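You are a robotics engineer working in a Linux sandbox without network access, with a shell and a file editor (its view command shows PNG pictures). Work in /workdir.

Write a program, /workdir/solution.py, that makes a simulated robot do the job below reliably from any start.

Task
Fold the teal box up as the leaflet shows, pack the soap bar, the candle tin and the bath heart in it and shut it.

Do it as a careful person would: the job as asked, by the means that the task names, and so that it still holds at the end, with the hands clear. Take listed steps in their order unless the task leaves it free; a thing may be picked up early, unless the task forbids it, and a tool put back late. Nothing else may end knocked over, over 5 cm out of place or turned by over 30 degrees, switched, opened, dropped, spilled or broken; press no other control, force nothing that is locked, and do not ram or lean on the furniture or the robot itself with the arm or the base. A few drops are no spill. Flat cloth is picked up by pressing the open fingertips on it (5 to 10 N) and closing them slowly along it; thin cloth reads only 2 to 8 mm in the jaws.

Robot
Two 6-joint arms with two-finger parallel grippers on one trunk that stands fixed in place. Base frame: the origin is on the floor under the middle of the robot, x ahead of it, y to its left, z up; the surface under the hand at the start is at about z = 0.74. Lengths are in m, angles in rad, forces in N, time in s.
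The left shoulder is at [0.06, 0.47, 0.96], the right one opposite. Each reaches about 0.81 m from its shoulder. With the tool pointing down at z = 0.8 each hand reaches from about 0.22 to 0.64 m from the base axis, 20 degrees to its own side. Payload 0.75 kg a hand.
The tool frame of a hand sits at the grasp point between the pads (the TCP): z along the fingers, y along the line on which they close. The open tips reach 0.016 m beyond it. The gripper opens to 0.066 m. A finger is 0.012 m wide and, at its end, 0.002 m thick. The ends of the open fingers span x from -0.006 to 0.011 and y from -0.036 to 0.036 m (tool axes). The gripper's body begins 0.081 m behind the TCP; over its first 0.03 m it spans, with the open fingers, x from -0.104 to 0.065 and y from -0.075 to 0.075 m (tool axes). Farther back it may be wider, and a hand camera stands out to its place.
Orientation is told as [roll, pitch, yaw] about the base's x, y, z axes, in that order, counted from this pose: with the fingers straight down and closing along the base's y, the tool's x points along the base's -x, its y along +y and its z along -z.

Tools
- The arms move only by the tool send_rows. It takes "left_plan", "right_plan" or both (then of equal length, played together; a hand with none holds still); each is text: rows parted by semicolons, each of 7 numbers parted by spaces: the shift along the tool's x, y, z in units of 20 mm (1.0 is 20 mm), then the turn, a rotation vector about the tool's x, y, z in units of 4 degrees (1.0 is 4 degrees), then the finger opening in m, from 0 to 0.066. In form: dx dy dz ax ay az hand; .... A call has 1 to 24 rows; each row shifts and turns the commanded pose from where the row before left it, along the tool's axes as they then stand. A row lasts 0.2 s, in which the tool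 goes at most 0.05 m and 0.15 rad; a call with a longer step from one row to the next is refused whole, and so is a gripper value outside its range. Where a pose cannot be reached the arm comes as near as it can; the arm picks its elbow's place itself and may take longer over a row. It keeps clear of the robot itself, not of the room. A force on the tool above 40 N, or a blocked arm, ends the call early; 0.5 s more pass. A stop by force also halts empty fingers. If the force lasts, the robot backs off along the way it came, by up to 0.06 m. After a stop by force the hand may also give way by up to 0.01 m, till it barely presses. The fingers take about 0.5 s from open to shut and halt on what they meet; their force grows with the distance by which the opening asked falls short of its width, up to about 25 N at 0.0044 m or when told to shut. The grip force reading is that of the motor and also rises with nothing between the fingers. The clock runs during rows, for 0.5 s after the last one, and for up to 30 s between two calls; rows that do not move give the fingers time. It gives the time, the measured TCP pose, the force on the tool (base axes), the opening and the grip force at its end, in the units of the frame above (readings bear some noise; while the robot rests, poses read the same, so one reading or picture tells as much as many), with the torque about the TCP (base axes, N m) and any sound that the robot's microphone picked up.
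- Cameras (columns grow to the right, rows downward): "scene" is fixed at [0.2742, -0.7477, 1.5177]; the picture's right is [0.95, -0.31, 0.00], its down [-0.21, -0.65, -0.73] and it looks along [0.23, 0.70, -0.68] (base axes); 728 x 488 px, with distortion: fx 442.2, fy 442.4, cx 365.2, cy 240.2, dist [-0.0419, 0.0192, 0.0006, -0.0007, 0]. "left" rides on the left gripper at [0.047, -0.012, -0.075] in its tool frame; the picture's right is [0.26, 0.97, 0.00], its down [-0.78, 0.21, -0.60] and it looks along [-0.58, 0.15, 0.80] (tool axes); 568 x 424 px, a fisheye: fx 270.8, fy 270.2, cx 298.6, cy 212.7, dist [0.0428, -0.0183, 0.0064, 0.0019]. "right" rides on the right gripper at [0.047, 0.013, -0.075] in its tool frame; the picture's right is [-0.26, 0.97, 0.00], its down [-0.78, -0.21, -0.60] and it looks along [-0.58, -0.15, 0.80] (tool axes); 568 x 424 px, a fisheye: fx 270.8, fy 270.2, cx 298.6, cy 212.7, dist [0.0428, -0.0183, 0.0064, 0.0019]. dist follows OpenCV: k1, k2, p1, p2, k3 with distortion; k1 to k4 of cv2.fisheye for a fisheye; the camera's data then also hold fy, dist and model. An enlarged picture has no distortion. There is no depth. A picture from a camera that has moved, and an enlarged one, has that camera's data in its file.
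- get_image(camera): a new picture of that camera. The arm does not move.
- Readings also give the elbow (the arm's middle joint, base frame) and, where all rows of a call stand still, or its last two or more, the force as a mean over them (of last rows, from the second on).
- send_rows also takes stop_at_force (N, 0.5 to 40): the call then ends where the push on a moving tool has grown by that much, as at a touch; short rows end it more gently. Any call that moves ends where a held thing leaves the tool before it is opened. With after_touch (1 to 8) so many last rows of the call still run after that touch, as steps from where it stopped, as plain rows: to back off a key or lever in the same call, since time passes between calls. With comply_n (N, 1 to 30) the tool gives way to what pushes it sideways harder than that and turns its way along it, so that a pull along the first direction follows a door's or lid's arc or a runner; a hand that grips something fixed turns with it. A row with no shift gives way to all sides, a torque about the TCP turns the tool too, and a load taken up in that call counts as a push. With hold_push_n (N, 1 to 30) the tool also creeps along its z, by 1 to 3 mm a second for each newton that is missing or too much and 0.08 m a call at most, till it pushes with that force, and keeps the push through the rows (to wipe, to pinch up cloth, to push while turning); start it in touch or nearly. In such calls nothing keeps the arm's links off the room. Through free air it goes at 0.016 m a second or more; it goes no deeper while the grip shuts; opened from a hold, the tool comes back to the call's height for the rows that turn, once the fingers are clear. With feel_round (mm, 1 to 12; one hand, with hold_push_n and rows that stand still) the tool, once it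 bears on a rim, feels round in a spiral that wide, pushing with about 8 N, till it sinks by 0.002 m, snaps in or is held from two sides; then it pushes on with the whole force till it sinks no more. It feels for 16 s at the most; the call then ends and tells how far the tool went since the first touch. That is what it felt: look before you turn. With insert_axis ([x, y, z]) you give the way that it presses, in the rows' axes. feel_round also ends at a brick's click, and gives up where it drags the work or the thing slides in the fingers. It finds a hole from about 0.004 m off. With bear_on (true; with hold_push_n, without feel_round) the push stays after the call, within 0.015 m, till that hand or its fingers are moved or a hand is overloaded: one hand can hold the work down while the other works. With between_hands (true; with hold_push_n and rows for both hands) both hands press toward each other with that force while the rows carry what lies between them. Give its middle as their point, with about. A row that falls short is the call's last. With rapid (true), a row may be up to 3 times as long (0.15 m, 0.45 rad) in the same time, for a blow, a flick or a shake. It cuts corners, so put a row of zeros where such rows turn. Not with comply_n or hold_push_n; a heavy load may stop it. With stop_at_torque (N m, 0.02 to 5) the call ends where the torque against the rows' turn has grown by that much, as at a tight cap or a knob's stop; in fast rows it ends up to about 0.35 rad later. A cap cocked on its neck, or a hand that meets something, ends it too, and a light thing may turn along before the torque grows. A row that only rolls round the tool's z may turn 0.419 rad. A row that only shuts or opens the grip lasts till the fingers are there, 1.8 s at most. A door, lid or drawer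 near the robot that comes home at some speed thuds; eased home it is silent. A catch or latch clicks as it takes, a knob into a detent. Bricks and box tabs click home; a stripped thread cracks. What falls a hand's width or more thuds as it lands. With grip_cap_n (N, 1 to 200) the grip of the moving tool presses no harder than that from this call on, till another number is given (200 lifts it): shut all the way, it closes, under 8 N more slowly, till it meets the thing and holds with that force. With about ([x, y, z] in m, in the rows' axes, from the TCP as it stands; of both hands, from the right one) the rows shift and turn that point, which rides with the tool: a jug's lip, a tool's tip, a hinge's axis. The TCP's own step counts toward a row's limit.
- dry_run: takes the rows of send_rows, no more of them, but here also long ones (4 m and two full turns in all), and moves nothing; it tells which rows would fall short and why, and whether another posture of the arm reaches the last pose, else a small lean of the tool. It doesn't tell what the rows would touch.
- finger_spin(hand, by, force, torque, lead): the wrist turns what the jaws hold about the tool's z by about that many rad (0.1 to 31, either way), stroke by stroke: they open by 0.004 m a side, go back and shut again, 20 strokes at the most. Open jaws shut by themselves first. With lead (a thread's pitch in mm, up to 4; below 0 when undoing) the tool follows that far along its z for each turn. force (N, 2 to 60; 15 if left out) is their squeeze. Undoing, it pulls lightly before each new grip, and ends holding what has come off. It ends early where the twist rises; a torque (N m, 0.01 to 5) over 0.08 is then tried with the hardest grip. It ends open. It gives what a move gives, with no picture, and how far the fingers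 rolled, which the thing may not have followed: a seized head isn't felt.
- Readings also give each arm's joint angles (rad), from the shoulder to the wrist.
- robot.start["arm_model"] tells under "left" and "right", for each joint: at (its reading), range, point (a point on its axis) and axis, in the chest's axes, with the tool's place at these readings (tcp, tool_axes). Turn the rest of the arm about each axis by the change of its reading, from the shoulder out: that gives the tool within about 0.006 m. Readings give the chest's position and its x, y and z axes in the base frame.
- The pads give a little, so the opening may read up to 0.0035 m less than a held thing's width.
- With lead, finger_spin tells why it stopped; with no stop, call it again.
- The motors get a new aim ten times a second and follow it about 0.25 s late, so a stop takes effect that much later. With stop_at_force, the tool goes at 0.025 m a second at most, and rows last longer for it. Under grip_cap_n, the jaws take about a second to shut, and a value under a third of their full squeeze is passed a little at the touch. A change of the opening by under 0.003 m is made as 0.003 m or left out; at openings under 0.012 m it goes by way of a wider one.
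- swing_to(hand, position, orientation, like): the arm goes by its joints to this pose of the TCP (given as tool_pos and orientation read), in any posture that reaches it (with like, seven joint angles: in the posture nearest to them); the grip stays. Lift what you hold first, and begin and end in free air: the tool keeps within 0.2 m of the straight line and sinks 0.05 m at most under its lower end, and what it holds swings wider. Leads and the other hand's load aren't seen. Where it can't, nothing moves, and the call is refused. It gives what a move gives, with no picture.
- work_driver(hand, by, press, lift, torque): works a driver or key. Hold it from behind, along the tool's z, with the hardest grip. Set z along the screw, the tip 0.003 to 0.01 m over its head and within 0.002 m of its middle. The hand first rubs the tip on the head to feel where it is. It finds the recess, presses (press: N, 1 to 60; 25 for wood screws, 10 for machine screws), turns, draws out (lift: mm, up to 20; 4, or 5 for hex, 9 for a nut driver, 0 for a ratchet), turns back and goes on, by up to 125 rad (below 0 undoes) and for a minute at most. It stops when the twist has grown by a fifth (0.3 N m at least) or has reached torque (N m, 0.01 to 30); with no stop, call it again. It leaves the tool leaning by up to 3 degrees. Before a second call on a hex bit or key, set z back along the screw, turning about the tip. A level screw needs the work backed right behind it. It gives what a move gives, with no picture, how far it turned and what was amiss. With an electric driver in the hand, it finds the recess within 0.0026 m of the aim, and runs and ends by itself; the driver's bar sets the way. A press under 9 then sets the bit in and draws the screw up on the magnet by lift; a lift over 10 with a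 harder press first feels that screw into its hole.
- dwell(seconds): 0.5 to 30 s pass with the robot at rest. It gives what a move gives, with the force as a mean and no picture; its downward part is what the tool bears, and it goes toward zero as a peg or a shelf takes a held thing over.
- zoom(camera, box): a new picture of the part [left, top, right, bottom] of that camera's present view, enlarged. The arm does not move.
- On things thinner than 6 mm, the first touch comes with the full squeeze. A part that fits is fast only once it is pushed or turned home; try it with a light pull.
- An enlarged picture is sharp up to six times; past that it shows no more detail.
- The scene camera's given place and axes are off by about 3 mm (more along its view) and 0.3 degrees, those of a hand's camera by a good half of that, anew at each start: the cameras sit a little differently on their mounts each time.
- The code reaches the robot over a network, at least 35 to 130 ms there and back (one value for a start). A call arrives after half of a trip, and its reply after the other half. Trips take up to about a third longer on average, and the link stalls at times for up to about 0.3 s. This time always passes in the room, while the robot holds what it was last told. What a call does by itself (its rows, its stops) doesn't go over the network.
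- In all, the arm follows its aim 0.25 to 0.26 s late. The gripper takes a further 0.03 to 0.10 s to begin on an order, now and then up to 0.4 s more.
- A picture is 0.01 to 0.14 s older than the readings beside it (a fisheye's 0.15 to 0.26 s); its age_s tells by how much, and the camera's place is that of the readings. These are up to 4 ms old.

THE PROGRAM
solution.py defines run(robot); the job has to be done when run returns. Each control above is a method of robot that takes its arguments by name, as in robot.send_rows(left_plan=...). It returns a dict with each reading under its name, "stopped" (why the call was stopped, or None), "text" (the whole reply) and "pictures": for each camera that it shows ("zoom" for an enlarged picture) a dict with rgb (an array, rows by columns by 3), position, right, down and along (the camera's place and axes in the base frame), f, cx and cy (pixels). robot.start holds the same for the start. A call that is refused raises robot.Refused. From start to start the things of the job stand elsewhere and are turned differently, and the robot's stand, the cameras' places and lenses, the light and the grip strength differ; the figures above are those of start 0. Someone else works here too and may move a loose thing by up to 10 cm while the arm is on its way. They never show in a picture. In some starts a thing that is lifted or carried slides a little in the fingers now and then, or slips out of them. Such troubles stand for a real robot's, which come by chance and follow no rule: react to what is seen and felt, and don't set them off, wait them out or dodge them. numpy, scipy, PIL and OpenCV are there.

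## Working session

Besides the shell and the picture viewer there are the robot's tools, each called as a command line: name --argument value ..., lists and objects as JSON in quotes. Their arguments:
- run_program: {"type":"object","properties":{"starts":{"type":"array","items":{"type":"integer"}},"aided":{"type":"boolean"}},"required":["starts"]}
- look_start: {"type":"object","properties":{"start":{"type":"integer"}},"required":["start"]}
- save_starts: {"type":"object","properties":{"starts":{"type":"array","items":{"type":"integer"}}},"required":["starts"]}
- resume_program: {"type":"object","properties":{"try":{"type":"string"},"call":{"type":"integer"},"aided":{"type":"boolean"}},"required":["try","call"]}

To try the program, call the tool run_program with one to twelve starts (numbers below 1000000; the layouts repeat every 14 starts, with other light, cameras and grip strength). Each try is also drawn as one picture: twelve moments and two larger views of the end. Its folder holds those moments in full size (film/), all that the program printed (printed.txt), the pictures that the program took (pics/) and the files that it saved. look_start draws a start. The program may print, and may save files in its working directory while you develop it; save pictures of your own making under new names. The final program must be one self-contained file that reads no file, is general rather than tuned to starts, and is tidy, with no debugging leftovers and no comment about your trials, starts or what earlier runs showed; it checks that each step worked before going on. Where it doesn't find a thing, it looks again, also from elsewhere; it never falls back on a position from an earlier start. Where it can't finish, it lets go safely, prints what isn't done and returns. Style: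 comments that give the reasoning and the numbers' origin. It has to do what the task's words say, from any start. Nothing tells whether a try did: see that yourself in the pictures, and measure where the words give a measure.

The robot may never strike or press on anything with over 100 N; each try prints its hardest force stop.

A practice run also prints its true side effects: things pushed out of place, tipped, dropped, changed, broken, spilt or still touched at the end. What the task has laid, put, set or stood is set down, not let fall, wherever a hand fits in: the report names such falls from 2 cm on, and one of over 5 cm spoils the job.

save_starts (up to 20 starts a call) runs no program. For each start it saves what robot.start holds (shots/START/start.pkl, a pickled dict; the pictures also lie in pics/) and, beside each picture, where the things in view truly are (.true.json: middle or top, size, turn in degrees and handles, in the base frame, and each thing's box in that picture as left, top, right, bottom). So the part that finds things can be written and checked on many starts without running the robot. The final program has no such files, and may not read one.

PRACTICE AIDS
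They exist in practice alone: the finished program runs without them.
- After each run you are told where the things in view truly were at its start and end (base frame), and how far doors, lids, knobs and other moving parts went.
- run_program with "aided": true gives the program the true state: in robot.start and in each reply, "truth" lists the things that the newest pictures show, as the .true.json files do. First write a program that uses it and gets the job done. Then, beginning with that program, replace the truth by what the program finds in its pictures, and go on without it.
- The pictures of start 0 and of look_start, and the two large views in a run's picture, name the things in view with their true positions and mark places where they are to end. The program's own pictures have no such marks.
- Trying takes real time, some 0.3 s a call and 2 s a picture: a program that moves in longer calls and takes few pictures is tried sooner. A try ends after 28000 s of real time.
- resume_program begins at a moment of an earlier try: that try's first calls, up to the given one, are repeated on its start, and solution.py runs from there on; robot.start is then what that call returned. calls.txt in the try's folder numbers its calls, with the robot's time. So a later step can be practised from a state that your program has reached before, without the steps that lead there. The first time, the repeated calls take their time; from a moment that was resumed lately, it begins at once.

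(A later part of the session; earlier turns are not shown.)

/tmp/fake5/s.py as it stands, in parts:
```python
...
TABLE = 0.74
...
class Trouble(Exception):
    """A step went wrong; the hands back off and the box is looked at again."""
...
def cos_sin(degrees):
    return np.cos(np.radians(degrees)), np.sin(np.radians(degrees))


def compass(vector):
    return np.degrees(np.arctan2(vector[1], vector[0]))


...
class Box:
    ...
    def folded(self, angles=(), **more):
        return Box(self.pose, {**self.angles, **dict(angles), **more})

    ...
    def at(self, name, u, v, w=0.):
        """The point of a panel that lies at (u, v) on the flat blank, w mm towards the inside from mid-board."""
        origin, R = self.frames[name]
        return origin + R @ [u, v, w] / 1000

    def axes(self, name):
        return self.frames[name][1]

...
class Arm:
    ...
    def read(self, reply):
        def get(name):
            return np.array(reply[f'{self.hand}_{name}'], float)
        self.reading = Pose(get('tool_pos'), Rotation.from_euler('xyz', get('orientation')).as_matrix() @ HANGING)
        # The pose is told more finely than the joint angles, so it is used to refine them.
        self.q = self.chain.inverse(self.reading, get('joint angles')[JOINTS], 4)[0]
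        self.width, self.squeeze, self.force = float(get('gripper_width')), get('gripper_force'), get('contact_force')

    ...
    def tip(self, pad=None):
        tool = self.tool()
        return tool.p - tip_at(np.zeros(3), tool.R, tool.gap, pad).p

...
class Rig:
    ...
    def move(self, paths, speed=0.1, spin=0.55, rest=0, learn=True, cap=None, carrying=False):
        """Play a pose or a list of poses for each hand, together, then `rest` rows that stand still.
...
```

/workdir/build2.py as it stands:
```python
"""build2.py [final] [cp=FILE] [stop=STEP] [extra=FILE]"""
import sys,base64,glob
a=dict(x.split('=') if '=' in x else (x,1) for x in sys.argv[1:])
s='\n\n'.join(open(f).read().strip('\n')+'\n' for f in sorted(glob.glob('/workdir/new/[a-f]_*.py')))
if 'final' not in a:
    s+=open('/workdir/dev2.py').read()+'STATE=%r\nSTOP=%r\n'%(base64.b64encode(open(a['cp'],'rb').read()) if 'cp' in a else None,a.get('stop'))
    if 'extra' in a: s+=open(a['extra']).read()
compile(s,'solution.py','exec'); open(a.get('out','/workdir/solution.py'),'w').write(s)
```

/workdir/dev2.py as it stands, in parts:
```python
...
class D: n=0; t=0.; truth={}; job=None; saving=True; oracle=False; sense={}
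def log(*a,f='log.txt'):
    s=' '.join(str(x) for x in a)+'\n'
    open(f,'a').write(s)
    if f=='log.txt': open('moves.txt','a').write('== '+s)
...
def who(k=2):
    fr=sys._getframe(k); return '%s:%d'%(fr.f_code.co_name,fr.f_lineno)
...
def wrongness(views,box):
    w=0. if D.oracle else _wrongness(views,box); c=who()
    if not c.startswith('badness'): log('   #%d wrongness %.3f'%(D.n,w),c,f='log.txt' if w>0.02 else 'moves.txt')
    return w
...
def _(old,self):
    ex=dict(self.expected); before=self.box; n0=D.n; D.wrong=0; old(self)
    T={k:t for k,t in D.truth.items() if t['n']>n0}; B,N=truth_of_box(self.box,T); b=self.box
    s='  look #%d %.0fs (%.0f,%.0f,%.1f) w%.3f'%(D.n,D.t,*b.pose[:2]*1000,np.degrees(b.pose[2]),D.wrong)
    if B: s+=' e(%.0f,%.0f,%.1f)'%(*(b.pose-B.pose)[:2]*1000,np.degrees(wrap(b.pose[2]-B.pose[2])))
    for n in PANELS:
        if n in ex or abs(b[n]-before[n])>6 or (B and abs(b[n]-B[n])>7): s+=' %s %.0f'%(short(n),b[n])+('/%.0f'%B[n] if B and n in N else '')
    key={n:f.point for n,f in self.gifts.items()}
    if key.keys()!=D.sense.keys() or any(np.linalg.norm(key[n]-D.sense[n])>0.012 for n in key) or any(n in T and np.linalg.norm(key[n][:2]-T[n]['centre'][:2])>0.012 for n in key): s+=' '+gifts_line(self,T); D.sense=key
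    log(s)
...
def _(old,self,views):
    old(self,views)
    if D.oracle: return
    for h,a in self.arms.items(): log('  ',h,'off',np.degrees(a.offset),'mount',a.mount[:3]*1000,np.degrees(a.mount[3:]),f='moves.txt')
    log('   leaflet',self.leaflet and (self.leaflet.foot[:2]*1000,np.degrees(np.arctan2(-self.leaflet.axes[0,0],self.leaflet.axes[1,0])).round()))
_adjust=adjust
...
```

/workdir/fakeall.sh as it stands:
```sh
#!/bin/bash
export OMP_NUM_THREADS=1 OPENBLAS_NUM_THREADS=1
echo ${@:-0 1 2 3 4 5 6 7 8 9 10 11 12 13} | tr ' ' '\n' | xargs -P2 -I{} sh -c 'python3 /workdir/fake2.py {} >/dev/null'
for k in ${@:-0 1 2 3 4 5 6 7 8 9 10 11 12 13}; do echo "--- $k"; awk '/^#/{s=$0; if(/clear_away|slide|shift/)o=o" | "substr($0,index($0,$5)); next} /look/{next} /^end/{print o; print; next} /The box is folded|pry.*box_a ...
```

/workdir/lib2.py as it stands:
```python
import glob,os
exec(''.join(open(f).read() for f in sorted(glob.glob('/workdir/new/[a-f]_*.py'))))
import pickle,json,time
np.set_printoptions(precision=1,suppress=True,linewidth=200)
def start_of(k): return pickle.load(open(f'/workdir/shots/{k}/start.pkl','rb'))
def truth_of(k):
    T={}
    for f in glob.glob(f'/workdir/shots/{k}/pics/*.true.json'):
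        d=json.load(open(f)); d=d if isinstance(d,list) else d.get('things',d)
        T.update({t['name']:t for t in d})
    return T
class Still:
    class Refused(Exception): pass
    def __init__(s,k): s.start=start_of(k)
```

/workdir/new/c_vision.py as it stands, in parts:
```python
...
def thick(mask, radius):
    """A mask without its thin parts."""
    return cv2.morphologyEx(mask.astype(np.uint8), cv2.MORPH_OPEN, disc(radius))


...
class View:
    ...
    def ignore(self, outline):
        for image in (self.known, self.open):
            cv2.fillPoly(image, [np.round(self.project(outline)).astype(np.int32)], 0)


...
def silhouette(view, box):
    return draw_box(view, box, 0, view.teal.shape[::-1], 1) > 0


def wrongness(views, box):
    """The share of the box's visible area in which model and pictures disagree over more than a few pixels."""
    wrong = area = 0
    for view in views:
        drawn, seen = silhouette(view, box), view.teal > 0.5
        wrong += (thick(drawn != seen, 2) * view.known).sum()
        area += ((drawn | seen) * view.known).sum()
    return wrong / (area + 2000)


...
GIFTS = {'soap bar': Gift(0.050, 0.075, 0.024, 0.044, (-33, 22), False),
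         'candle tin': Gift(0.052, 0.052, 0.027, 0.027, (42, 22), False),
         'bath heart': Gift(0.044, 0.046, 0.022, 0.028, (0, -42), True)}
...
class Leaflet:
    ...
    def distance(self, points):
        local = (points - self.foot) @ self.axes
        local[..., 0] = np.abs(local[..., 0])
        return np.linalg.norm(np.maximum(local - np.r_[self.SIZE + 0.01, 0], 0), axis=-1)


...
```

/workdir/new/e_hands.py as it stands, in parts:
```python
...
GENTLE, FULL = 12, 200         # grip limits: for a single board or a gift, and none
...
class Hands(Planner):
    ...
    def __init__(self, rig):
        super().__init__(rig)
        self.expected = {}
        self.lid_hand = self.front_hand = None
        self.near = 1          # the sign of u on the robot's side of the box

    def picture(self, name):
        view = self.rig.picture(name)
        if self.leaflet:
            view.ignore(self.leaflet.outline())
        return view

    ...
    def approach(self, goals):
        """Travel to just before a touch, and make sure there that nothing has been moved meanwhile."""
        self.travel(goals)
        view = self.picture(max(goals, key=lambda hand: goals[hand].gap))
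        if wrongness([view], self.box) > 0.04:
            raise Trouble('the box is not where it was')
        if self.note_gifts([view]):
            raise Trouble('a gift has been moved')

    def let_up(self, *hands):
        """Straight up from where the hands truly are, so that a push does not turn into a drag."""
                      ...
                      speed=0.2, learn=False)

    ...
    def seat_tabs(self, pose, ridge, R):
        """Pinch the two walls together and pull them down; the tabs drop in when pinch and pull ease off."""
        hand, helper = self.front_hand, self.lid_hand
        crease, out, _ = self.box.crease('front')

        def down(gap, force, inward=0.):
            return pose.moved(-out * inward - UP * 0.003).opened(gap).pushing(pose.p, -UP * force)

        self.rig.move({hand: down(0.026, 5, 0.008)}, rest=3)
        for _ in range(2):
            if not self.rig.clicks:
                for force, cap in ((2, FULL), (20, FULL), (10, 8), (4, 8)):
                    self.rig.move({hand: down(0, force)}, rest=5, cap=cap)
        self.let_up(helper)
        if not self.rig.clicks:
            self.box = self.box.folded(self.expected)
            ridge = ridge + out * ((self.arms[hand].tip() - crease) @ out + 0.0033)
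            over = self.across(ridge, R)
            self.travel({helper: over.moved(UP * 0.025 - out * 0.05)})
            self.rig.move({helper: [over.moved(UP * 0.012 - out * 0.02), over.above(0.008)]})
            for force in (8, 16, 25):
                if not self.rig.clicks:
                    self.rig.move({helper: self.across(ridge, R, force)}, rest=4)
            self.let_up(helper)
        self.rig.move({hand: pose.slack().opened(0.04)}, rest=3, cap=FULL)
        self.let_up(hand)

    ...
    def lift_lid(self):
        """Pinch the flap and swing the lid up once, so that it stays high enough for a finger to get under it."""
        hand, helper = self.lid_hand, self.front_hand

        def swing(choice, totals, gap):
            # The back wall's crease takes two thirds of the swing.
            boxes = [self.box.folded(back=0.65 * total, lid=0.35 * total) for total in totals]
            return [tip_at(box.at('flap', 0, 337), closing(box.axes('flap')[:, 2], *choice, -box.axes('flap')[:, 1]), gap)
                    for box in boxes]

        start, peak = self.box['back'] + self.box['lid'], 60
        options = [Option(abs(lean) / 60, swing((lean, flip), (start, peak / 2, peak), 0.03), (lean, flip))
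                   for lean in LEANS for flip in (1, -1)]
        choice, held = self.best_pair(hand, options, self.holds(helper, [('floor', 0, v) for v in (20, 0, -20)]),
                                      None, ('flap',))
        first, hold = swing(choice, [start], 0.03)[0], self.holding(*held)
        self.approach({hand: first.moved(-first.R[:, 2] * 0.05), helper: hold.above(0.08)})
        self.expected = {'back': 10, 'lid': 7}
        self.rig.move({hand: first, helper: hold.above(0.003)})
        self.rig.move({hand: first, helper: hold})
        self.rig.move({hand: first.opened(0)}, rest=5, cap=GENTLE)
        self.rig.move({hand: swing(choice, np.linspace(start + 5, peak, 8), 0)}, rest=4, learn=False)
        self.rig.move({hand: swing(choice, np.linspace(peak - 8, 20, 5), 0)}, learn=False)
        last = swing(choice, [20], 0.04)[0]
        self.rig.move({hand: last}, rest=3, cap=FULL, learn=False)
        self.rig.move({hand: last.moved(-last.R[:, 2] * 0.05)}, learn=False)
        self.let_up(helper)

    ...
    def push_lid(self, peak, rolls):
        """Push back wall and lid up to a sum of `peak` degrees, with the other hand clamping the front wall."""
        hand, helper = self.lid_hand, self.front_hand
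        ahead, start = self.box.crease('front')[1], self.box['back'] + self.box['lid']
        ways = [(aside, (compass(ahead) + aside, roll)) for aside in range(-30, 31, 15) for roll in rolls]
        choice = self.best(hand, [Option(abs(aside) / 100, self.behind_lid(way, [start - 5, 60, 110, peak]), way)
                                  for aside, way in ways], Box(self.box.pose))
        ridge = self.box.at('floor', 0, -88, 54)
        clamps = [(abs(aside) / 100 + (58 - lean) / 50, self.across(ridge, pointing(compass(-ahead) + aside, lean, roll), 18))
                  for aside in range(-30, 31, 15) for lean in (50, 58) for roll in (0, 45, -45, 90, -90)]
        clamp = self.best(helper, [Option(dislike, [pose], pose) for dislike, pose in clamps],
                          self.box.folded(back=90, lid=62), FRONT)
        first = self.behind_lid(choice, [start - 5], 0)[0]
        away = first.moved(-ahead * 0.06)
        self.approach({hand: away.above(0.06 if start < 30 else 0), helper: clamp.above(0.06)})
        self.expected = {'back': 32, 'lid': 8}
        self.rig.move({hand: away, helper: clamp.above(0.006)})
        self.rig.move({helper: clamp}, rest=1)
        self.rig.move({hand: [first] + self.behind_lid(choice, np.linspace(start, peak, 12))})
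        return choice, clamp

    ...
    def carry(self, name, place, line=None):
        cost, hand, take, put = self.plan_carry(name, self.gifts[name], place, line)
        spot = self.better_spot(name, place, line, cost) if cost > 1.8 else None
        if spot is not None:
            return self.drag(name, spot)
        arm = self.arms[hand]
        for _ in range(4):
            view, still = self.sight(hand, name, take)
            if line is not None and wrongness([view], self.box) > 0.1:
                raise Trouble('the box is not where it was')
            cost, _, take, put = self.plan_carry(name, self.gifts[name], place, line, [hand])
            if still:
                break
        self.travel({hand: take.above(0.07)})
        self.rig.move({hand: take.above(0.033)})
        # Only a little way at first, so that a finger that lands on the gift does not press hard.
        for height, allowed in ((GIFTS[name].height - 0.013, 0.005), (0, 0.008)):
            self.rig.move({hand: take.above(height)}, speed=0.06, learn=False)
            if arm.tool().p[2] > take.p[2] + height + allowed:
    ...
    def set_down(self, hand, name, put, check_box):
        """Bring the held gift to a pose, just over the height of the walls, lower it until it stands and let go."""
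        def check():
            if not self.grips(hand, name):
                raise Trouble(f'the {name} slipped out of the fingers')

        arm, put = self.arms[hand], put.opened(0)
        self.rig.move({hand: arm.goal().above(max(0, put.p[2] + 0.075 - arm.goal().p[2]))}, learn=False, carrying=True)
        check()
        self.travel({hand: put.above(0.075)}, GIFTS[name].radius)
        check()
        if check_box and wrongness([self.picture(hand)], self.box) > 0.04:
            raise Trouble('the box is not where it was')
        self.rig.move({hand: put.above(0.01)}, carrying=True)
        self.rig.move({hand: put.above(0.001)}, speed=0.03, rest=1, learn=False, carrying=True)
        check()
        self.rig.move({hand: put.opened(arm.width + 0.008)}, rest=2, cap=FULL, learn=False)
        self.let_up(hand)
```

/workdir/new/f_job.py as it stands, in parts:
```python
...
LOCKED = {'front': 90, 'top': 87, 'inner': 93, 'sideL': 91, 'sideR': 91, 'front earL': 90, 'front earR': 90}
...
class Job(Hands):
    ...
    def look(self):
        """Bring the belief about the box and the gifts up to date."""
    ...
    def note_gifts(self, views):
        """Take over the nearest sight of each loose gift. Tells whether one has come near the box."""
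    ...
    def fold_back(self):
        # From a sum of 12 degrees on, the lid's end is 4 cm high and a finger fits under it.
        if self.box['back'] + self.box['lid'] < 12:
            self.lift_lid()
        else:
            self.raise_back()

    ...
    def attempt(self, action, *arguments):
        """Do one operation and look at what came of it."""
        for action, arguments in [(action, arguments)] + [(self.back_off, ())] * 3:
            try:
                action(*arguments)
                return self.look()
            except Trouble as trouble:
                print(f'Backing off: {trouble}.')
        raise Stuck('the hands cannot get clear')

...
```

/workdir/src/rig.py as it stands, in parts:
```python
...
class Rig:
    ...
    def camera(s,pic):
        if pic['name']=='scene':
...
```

```bash
cd /workdir && ./S 052_start3 0 400 | sed 's/ e([^)]*)//' | cut -c1-170; ./S 052_start8 0 440 | sed 's/ e([^)]*)//' | cut -c1-170; cat > M <<'EOF'
#!/bin/bash
# M run from to
cat /workdir/runs/$1*/moves.txt | awk -v a=$2 -v b=$3 '{if(match($0,/#[0-9]+/)) n=substr($0,RSTART+1,RLENGTH-1)+0; if(n>=a&&n<=b) print}' | sed 's/  */ /g; s/\[ /[/g; s/ uvz//g; s/ err / e/g; s/ F / F/g; s/ sq / q/g' | cut -c1-${4:-170}
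EOF
chmod +x M; ./M 052_start4 218 240; python3 view2.py 2 568 run=052_start4 404 240 372 373
```

```text
--- 052_start3
#0 ¦ leaflet (array([626.7, -16.1]), np.float64(-0.0)) ¦ (385,-170,14.7) bath(277,260)e5 candle(446,-472)e4 soap(596,282)e5
#26 sideR  bath heart ¦ (384,-170,14.5) candle(446,-472)e4 soap(596,280)e7 bath(545,385)e4
#44 sideR slide [350. -15.   0.] ¦ (360,-35,4.1)
#56 sideR slide [350. -15.   0.] ¦ (357,-20,2.6)
#66 sideR ¦ (355,-21,3.3) sR 22
#78 sideR ¦ (352,-21,4.4) sR 92/93 feR -40/-40 beR -40/-40
#95 sideL slide [385. -15.   0.] ¦ (383,-17,2.1)
#105 sideL ¦ (384,-18,1.9) sL 14
#117 sideL ¦ (380,-23,1.1) sL 93/93 feL -40/-39 beL -30/-39
#134 back earR ¦ #137 wrongness 0.022 approach:1186 ¦ (370,-25,-0.5) beR 93
#149 back earL ¦ (373,-24,-0.0) beL 94
#164 front earR ¦ (362,-17,-0.1) feR 89/87
#179 front earL ¦ (367,-17,-0.2) feL 95/93
#194 roll front wall front ¦ (368,-15,-0.3) top 11/0 inner 6/18
#207 roll front wall front ¦ (374,-17,-0.6) front 89/90 top 66/80 inner 95/99
#231 wingL ¦ (376,-19,-0.5) wL 13/18
#245 wingL ¦ (371,-27,-2.4) wL 91/90
#258 wingR ¦ (369,-29,-1.8) wR 18/18
#270 wingR ¦ (372,-33,1.2) wR 91/91
#283 flap ¦ (374,-35,1.1) flap 18/18
#295 flap ¦ (370,-43,1.4) flap 71/69
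#306 raise back wall back ¦ (366,-48,0.4) back 11 lid 4/1
#319 raise back wall back ¦ (367,-52,0.1) top 87/94 inner 93/85 back 39 lid 6/7 flap 74/69
#331 pack soap bar ¦ (365,-51,0.3) top 87/94 inner 93/85 candle(446,-472)e4 bath(546,385)e3 soap(399,-25)e0
#352 pack candle tin ¦ #355 wrongness 0.072 carry:1658 ¦ #363 wrongness 0.115 set_down:1694 ¦ #369 the box is not where it was. ¦ (365,-51,0.1) top 87/94 inner 93/85 flap
#375 pack candle tin find_gifts ¦ (365,-51,0.1) top 87/94 inner 93/85 flap 77/69 bath(547,386)e2 soap(399,-26)e1 candle(446,-471)e2
#378 pack candle tin ¦ #381 wrongness 0.070 carry:1658 ¦ #389 wrongness 0.123 set_down:1694 ¦ #395 the box is not where it was. ¦ (365,-51,0.2) top 87/94 inner 93/85 flap
--- 052_start8
#0 ¦ leaflet (array([670.6, 136.5]), np.float64(1.0)) ¦ (391,110,173.8) bath(408,376)e7 soap(573,116)e4 candle(566,-204)e2
#26 sideL  soap bar ¦ plan carry:1651 l stretched_arm=-0.50 shoulder=-1.50 ¦ drag soap bar [572.8 115.9] [572.8 185.9] ¦ (388,111,174.7) bath(408,376)e7 candle(566,-204)e
#35 sideL  soap bar ¦ (389,110,174.4) bath(408,376)e7 candle(566,-204)e2 soap(568,374)e5
#53 sideL  candle tin ¦ (390,110,174.3) bath(408,376)e7 soap(567,374)e4 candle(607,-295)e3
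#72 sideL  bath heart ¦ (390,110,174.3) soap(567,375)e4 candle(607,-295)e3 bath(404,402)e8
#90 sideL slide [350.  15. 180.] ¦ (362,31,177.2)
#100 sideL ¦ (359,30,175.7) sL 17
#112 sideL slide [350.  15. 180.] ¦ (357,21,178.2)
#122 sideL ¦ (355,22,177.6) sL 93/93 feL -39/-40 beL -40/-40
#139 sideR slide [385.  15. 180.] ¦ (382,18,179.8)
#149 sideR ¦ (387,21,179.2) sR 10
#161 sideR ¦ (382,26,179.9) sR 92/91 feR -35/-35 beR -40
#177 back earL ¦ (377,26,180.9) beL 88
#192 back earR ¦ #195 wrongness 0.031 approach:1186 ¦ (384,24,180.3) beR 91
#207 front earL ¦ (373,20,180.6) feL 88/89
#222 front earR ¦ (381,17,180.7) feR 92/92
#237 roll front wall front ¦ (388,9,182.8) top 12/0 inner -4/14
#250 roll front wall front ¦ (389,8,182.4) front 90/90 top 92/80 inner 91/99
#275 wingR ¦ (391,10,182.8) wR 5/6
#289 wingR ¦ (394,13,183.2) wR 14/23
#303 wingR ¦ (388,24,182.9) wR 91/89
#316 wingL ¦ (387,23,181.8) wL 2/1
#328 wingL ¦ (384,24,180.1) wL 18/18
#340 wingL ¦ (385,30,179.0) wL 88/90
#353 flap ¦ (387,33,179.2) flap 17/18
#365 flap ¦ (384,42,179.0) flap 63/65
#376 raise back wall back ¦ (379,45,179.1) back 9 lid 2/-2
#390 raise back wall back ¦ (378,46,179.6) back 11 lid 4/-1
#404 raise back wall back ¦ #406 wrongness 0.128 approach:1186 ¦ #406 the box is not where it was. ¦ (381,48,179.3)
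#411 raise back wall back ¦ (380,51,179.3) top 87/95 inner 93/85 back 34 lid 10/7
#423 pack soap bar ¦ #433 wrongness 0.023 set_down:1694 ¦ (376,49,179.5) top 87/95 inner 93/85 candle(608,-296)e4 bath(404,402)e8 soap(411,29)e5
#218 seat_tabs:1443 | l [49 -80 11] e[-4 -1 -2] F[-2 4 5] w 26.7 q2 front 89 top 91 inner 69
#219 seat_tabs:1447 | l [48 -88 13] e[-3 0 -1] F[-3 -2 4] w 8.4 q22 front 90 top 71 inner 109
#220 seat_tabs:1447 | l [48 -88 12] e[-3 0 -1] F[0 -3 16] w 8.4 q22 front 90 top 72 inner 109
#221 seat_tabs:1447 | l [48 -88 12] e[-3 0 -1] F[-2 -3 7] w 8.4 q22 front 90 top 72 inner 108
#222 seat_tabs:1447 | l [48 -88 12] e[-3 0 -1] F[-1 -5 2] w 8.4 q22 front 90 top 72 inner 108
#223 seat_tabs:1447 | l [48 -88 12] e[-3 0 -1] F[0 -3 -2] w 8.4 q22 front 90 top 72 inner 108
#224 seat_tabs:1447 | l [48 -88 12] e[-3 0 -1] F[1 -4 15] w 8.4 q22 front 90 top 72 inner 108
#225 seat_tabs:1447 | l [48 -88 12] e[-3 0 -1] F[0 -4 5] w 8.4 q22 front 90 top 72 inner 108
#226 seat_tabs:1447 | l [48 -88 12] e[-3 0 -1] F[1 -4 -2] w 8.4 q22 front 90 top 72 inner 108
#227 let_up:1193 | r [45 42 81] e[-1 0 -3] F[0 0 -2] w 0.0 q26 front 90 top 73 inner 108
#230 travel:1180 | r [-64 -52 79] e[-1 0 -2] F[-3 -2 2] w 0.0 q26 front 90 top 73 inner 107
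#231 seat_tabs:1454 | r [-64 -102 65] e[-2 0 1] F[-3 -4 2] w 0.0 q26 front 90 top 73 inner 107
#232 seat_tabs:1457 | r [-65 -104 57] e[0 2 1] F[-3 -5 11] w 0.0 q26 front 90 top 73 inner 107
#233 seat_tabs:1457 | r [-65 -104 57] e[0 3 1] F[-3 -3 21] w 0.0 q26 front 90 top 74 inner 107
#234 seat_tabs:1457 | r [-65 -104 57] e[0 3 1] F[-7 -4 28] w 0.0 q26 front 90 top 74 inner 107
#235 let_up:1193 | r [-64 -103 125] e[-1 -1 -12] F[0 -1 -2] w 0.0 q26 front 90 top 74 inner 107
#236 seat_tabs:1459 | l [48 -94 14] e[-3 5 -3] F[1 -2 -2] w 40.5 q0 front 90 top 74 inner 105
#237 let_up:1193 | l [47 -94 94] e[0 0 0] F[0 1 -2] w 40.5 q0 front 90 top 74 inner 105
#239 travel:1180 | l [11 -198 242] e[0 0 -2] F[0 -1 -2] w 65.3 q0 | r [24 296 242] e[0 0 -1] F[4 1 1] w 65.9 q0 front 90 top 74 inner 105
```

View /workdir/pics/s.png

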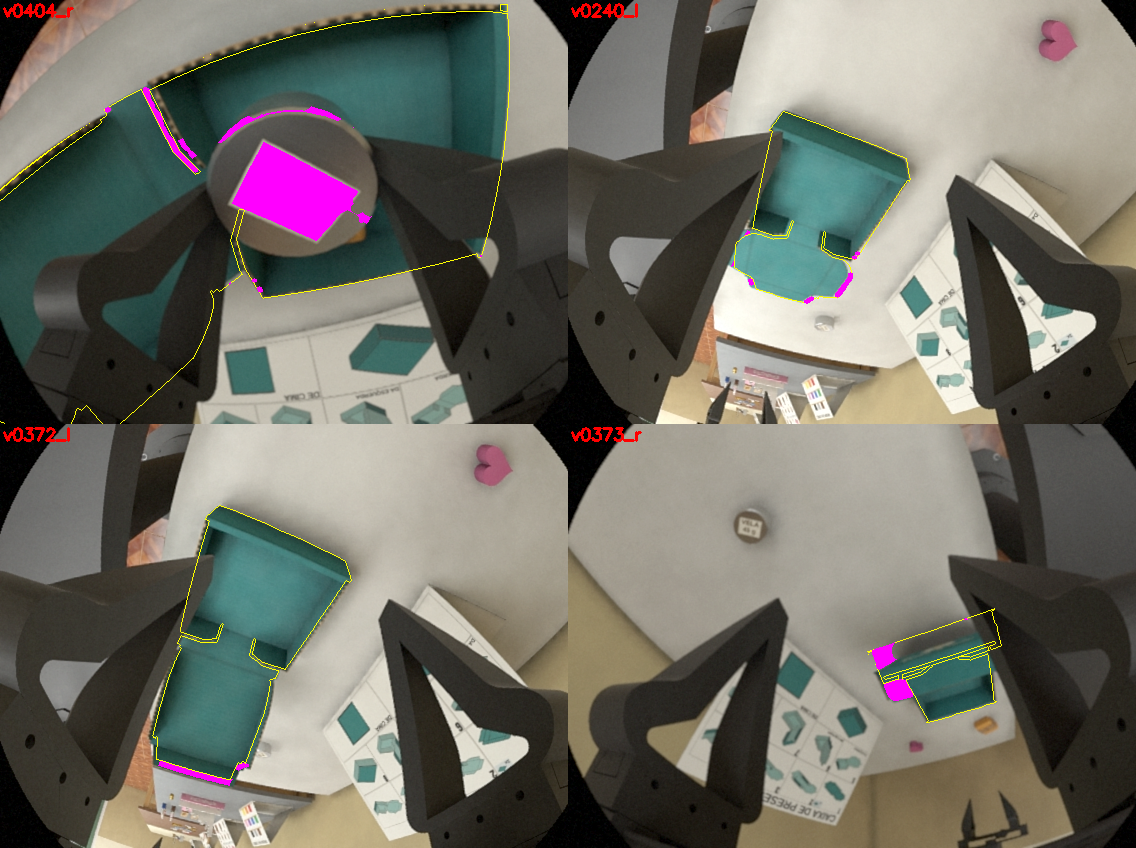

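```bash
cd /workdir && ./M 052_start3 217 228; ./M 052_start3 322 325; ./M 052_start8 261 272;  grep -n "click" runs/052_*/moves.txt; grep -n "def roll_front" -A60 src/ops.py | tail -32; grep -B3 -A6 click runs/047_start4/log.txt | cut -c1-200
```

```text
#217 roll_front:1432 | r [-52 -75 29] e[-7 1 -9] F[-1 -1 4] w 33.9 q1 front 89 top 85 inner 49
#218 roll_front:1432 | r [-51 -78 23] e[-6 2 -4] F[-6 -9 8] w 23.0 q6 front 90 top 97 inner 59
#219 seat_tabs:1443 | r [-48 -77 16] e[-3 3 2] F[-6 -7 12] w 25.4 q8 front 90 top 97 inner 60
#220 seat_tabs:1447 | r [-48 -85 16] e[-3 3 3] F[-6 0 6] w 8.2 q31 front 90 top 70 inner 110
#221 seat_tabs:1447 | r [-48 -86 16] e[-3 3 3] F[-3 1 18] w 8.2 q31 front 90 top 70 inner 110
 #222 heard: click, click
#222 seat_tabs:1447 | r [-48 -86 15] e[-3 2 1] F[0 2 6] w 9.0 q9 front 90 top 80 inner 100
#223 seat_tabs:1447 | r [-47 -86 15] e[-3 2 1] F[-2 3 3] w 9.0 q9 front 90 top 80 inner 100
#224 let_up:1193 | l [-45 42 83] e[0 -1 -2] F[1 -1 -1] w 0.0 q24 front 90 top 80 inner 100
#225 seat_tabs:1459 | r [-42 -92 15] e[3 -4 -2] F[0 1 -2] w 39.8 q0 front 90 top 80 inner 99
#226 let_up:1193 | r [-40 -92 95] e[2 0 0] F[0 0 -2] w 39.8 q0 front 90 top 80 inner 99
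#227 park:1789 | l [-46 43 87] e[-2 1 -4] F[2 -4 0] w 0.0 q25 front 90 top 80 inner 99
#322 push_lid:1521 | l [-1 353 34] e[-1 -2 1] F[-1 -1 1] w 0.0 q24 | r [4 -76 64] e[4 1 3] F[-2 0 2] w 0.0 q24 lid 1
#323 push_lid:1522 | r [2 -76 56] e[2 1 0] F[-5 -5 23] w 0.0 q24 lid 1
#325 push_lid:1523 | l [2 38 196] e[2 3 -1] F[-3 4 0] w 0.0 q24 lid 21
 #261 stop: stopped in row 6 (left hand): the held thing left the tool; the commanded pose is now the measured one
#262 roll_front:1432 | l [52 -81 23] e[-7 1 -3] F[-6 13 12] w 20.3 q24 front 90 top 93 inner 66
#263 seat_tabs:1443 | l [49 -78 13] e[-4 -2 0] F[-4 4 9] w 26.2 q5 front 90 top 97 inner 60
#264 seat_tabs:1447 | l [49 -87 14] e[-4 -1 1] F[-1 -2 5] w 8.4 q27 front 90 top 71 inner 109
#265 seat_tabs:1447 | l [49 -87 14] e[-4 -1 0] F[2 -3 14] w 8.4 q27 front 90 top 72 inner 108
 #266 heard: click, click
#266 seat_tabs:1447 | l [49 -87 13] e[-4 -1 -1] F[0 -2 6] w 8.8 q9 front 90 top 80 inner 100
#267 seat_tabs:1447 | l [49 -87 13] e[-4 -1 -1] F[0 0 -3] w 8.8 q8 front 90 top 80 inner 100
#268 let_up:1193 | r [49 44 75] e[-2 -1 -7] F[0 0 -2] w 0.0 q26 front 90 top 80 inner 100
#269 seat_tabs:1459 | l [47 -92 13] e[-2 4 -4] F[1 0 -2] w 39.9 q0 front 90 top 80 inner 99
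#270 let_up:1193 | l [47 -94 93] e[0 2 0] F[-1 0 -2] w 39.9 q0 front 90 top 80 inner 99
#271 park:1789 | r [49 44 85] e[-2 -1 -6] F[0 0 -1] w 0.0 q26 front 90 top 80 inner 99
runs/052_start3/moves.txt:215:   #222 heard: click, click
runs/052_start4/moves.txt:360:   #365 heard: click, click
runs/052_start8/moves.txt:259:   #266 heard: click, click
```

```bash
cd /workdir && python3 view2.py 3 450 run=052_start8 406 195 433 && cp pics/s.png pics/a.png && python3 view2.py 3 450 run=052_start3 355 137 331 && python3 -c "
import cv2,numpy as np
cv2.imwrite('pics/s.png',np.vstack([cv2.imread('pics/a.png'),cv2.imread('pics/s.png')]))"; ./M 052_start3 362 376 | cut -c1-140
```

```text
#362 travel:1180 | r [-40 20 84] e[2 -2 2] F[-2 -3 0] w 49.9 q10
== #363 wrongness 0.115 set_down:1694
#364 set_down:1690 | r [-40 19 83] e[2 -3 1] F[-2 -3 0] w 49.9 q11
#365 travel:1180 | r [76 -421 77] e[-1 1 -2] F[4 0 -2] w 49.9 q10
#366 set_down:1696 | r [77 -420 14] e[1 3 0] F[1 0 0] w 49.9 q10
#367 set_down:1697 | r [76 -422 5] e[-1 0 0] F[-1 0 0] w 49.9 q11
#368 set_down:1699 | r [80 -423 5] e[3 0 1] F[-2 1 0] w 58.1 q0
#369 let_up:1193 | r [79 -423 85] e[0 -1 0] F[1 0 -2] w 58.1 q0
== PRINT #369 Backing off: the box is not where it was.
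#370 back_off:1994 | l [-2 437 293] e[-1 1 0] F[4 0 2] w 63.6 q0 | r [82 -426 91] e[2 -2 7] F[1 0 -1] w 65.9 q0
#371 back_off:1997 | r [79 -428 175] e[0 -4 10] F[0 0 -2] w 65.9 q0
#373 travel:1180 | l [-8 434 294] e[-5 1 0] F[1 0 0] w 63.6 q0 | r [-3 -168 251] e[3 -7 8] F[0 0 0] w 65.9 q0
== look #375 759s (365,-51,0.1) w0.000 e(-0,-5,-0.1) top 87/94 inner 93/85 flap 77/69 bath(547,386)e2 soap(399,-25)e1
 cpu 2.3
== #375 pack the candle tin find_gifts
```

View /workdir/pics/s.png

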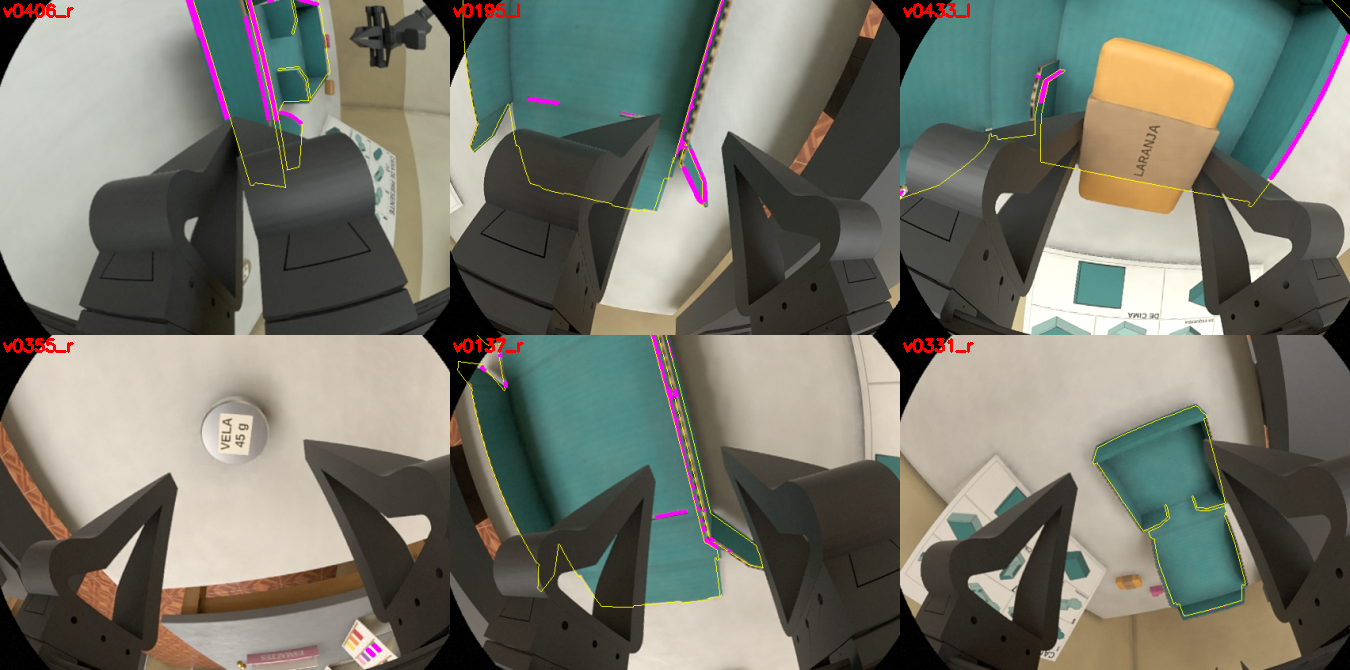

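```bash
cd /workdir && python3 - <<'EOF'
p='new/c_vision.py'; s=open(p).read()
s=s.replace("""    \"\"\"The share of the box's visible area in which model and pictures disagree over more than a few pixels.\"\"\"
    wrong = area = 0
    for view in views:
        drawn, seen = silhouette(view, box), view.teal > 0.5
        wrong += (thick(drawn != seen, 2) * view.known).sum()
        area += ((drawn | seen) * view.known).sum()
    return wrong / (area + 2000)""","""    \"\"\"The share of the box's visible area in which model and pictures disagree over more than about 5 mm.\"\"\"
    wrong = area = 0
    for view in views:
        drawn, seen = silhouette(view, box), view.teal > 0.5
        radius = np.clip(round(0.0025 * view.focal[0] / box.distance(view.camera.p)), 2, 8)
        wrong += (thick(drawn != seen, radius) * view.known).sum()
        area += ((drawn | seen) * view.known).sum()
    return wrong / (area + 6000)""")
open(p,'w').write(s)
p='new/e_hands.py'; s=open(p).read()
s=s.replace("""        if check_box and wrongness([self.picture(hand)], self.box) > 0.04:
            raise Trouble('the box is not where it was')
""","""        if check_box:
            view, reach = self.picture(hand), GIFTS[name].radius + 0.008
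            for height in (0, GIFTS[name].height):
                view.ignore(arm.tip() + [np.r_[np.multiply(cos_sin(x), reach), height] for x in range(0, 360, 20)])
            self.check_box(view)
""")
s=s.replace("""            if line is not None and wrongness([view], self.box) > 0.1:
                raise Trouble('the box is not where it was')
""","""            if line is not None:
                self.check_box(view)
""")
s=s.replace("""        if wrongness([view], self.box) > 0.04:
            raise Trouble('the box is not where it was')
        if self.note_gifts([view]):
            raise Trouble('a gift has been moved')
""","""        self.check_box(view)
        if self.note_gifts([view]):
            raise Trouble('a gift has been moved')

    def check_box(self, view):
        # After two false alarms in a row, the look from above that followed each of them is trusted.
        if self.alarms < 2 and wrongness([view], self.box) > 0.03:
            self.alarms += 1
            raise Trouble('the box is not where it was')
""")
s=s.replace("""        self.expected = {}
        self.lid_hand""","""        self.expected = {}
        self.alarms = 0
        self.lid_hand""")
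a=s.index("        for _ in range(2):\n            if not self.rig.clicks:"); b=s.index("            self.box = self.box.folded(self.expected)\n            ridge")
s=s[:a]+"""        for force, cap in ((2, FULL), (20, FULL), (10, 8), (4, 8)):
            self.rig.move({hand: down(0, force)}, rest=5, cap=cap)
        self.let_up(helper)
        if not self.rig.clicks:
            # The pinch has carried the tabs past their slots: let them spring back, and press on the wall's top.
            self.rig.move({hand: down(0.0125, 0)}, rest=3, cap=FULL, learn=False)
"""+s[b:]
open(p,'w').write(s)
p='new/f_job.py'; s=open(p).read()
s=s.replace("""                action(*arguments)
                return self.look()
""","""                action(*arguments)
                self.alarms *= action == self.back_off
                return self.look()
""")
s=s.replace("""        # From a sum of 12 degrees on, the lid's end is 4 cm high and a finger fits under it.
        if self.box['back'] + self.box['lid'] < 12:""","""        # A finger fits under the lid once its end is 35 mm high.
        if self.box.at('lid', 0, 315)[2] < TABLE + 0.035:""")
open(p,'w').write(s)
p='new/e_hands.py'; s=open(p).read()
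s=s.replace("self.expected = {'back': 10, 'lid': 7}","self.expected = {'back': 12, 'lid': 0}").replace("self.expected = {'back': 32, 'lid': 8}","self.expected = {'back': 36, 'lid': 7}")
open(p,'w').write(s)
p='dev2.py'; s=open(p).read()
s=s.replace("(B and abs(b[n]-B[n])>7)","(B and abs(b[n]-B[n])>7 and not (self.locked and n in LOCKED))").replace("log('   #%d wrongness %.3f'%(D.n,w),c,","log('   #%d wrongness %.3f'%(D.n,w),who(3),")
s=s.replace("log('   leaflet',self.leaflet and (self.leaflet.foot[:2]*1000,np.degrees(np.arctan2(-self.leaflet.axes[0,0],self.leaflet.axes[1,0])).round()))","log('   leaflet',self.leaflet and '%.0f,%.0f,%.0f'%(*self.leaflet.foot[:2]*1000,compass(self.leaflet.axes[:,0])-90))")
open(p,'w').write(s)
EOF
./fakeall.sh 4 | head -5; python3 build2.py
```

```text
--- 4
#224 pack the soap bar  >Traceback (most recent call last):
#224 pack the soap bar  >  File "s.py", line 2196, in run
#224 pack the soap bar  >    else: _run(robot)
#224 pack the soap bar  >          ~~~~^^^^^^^
```

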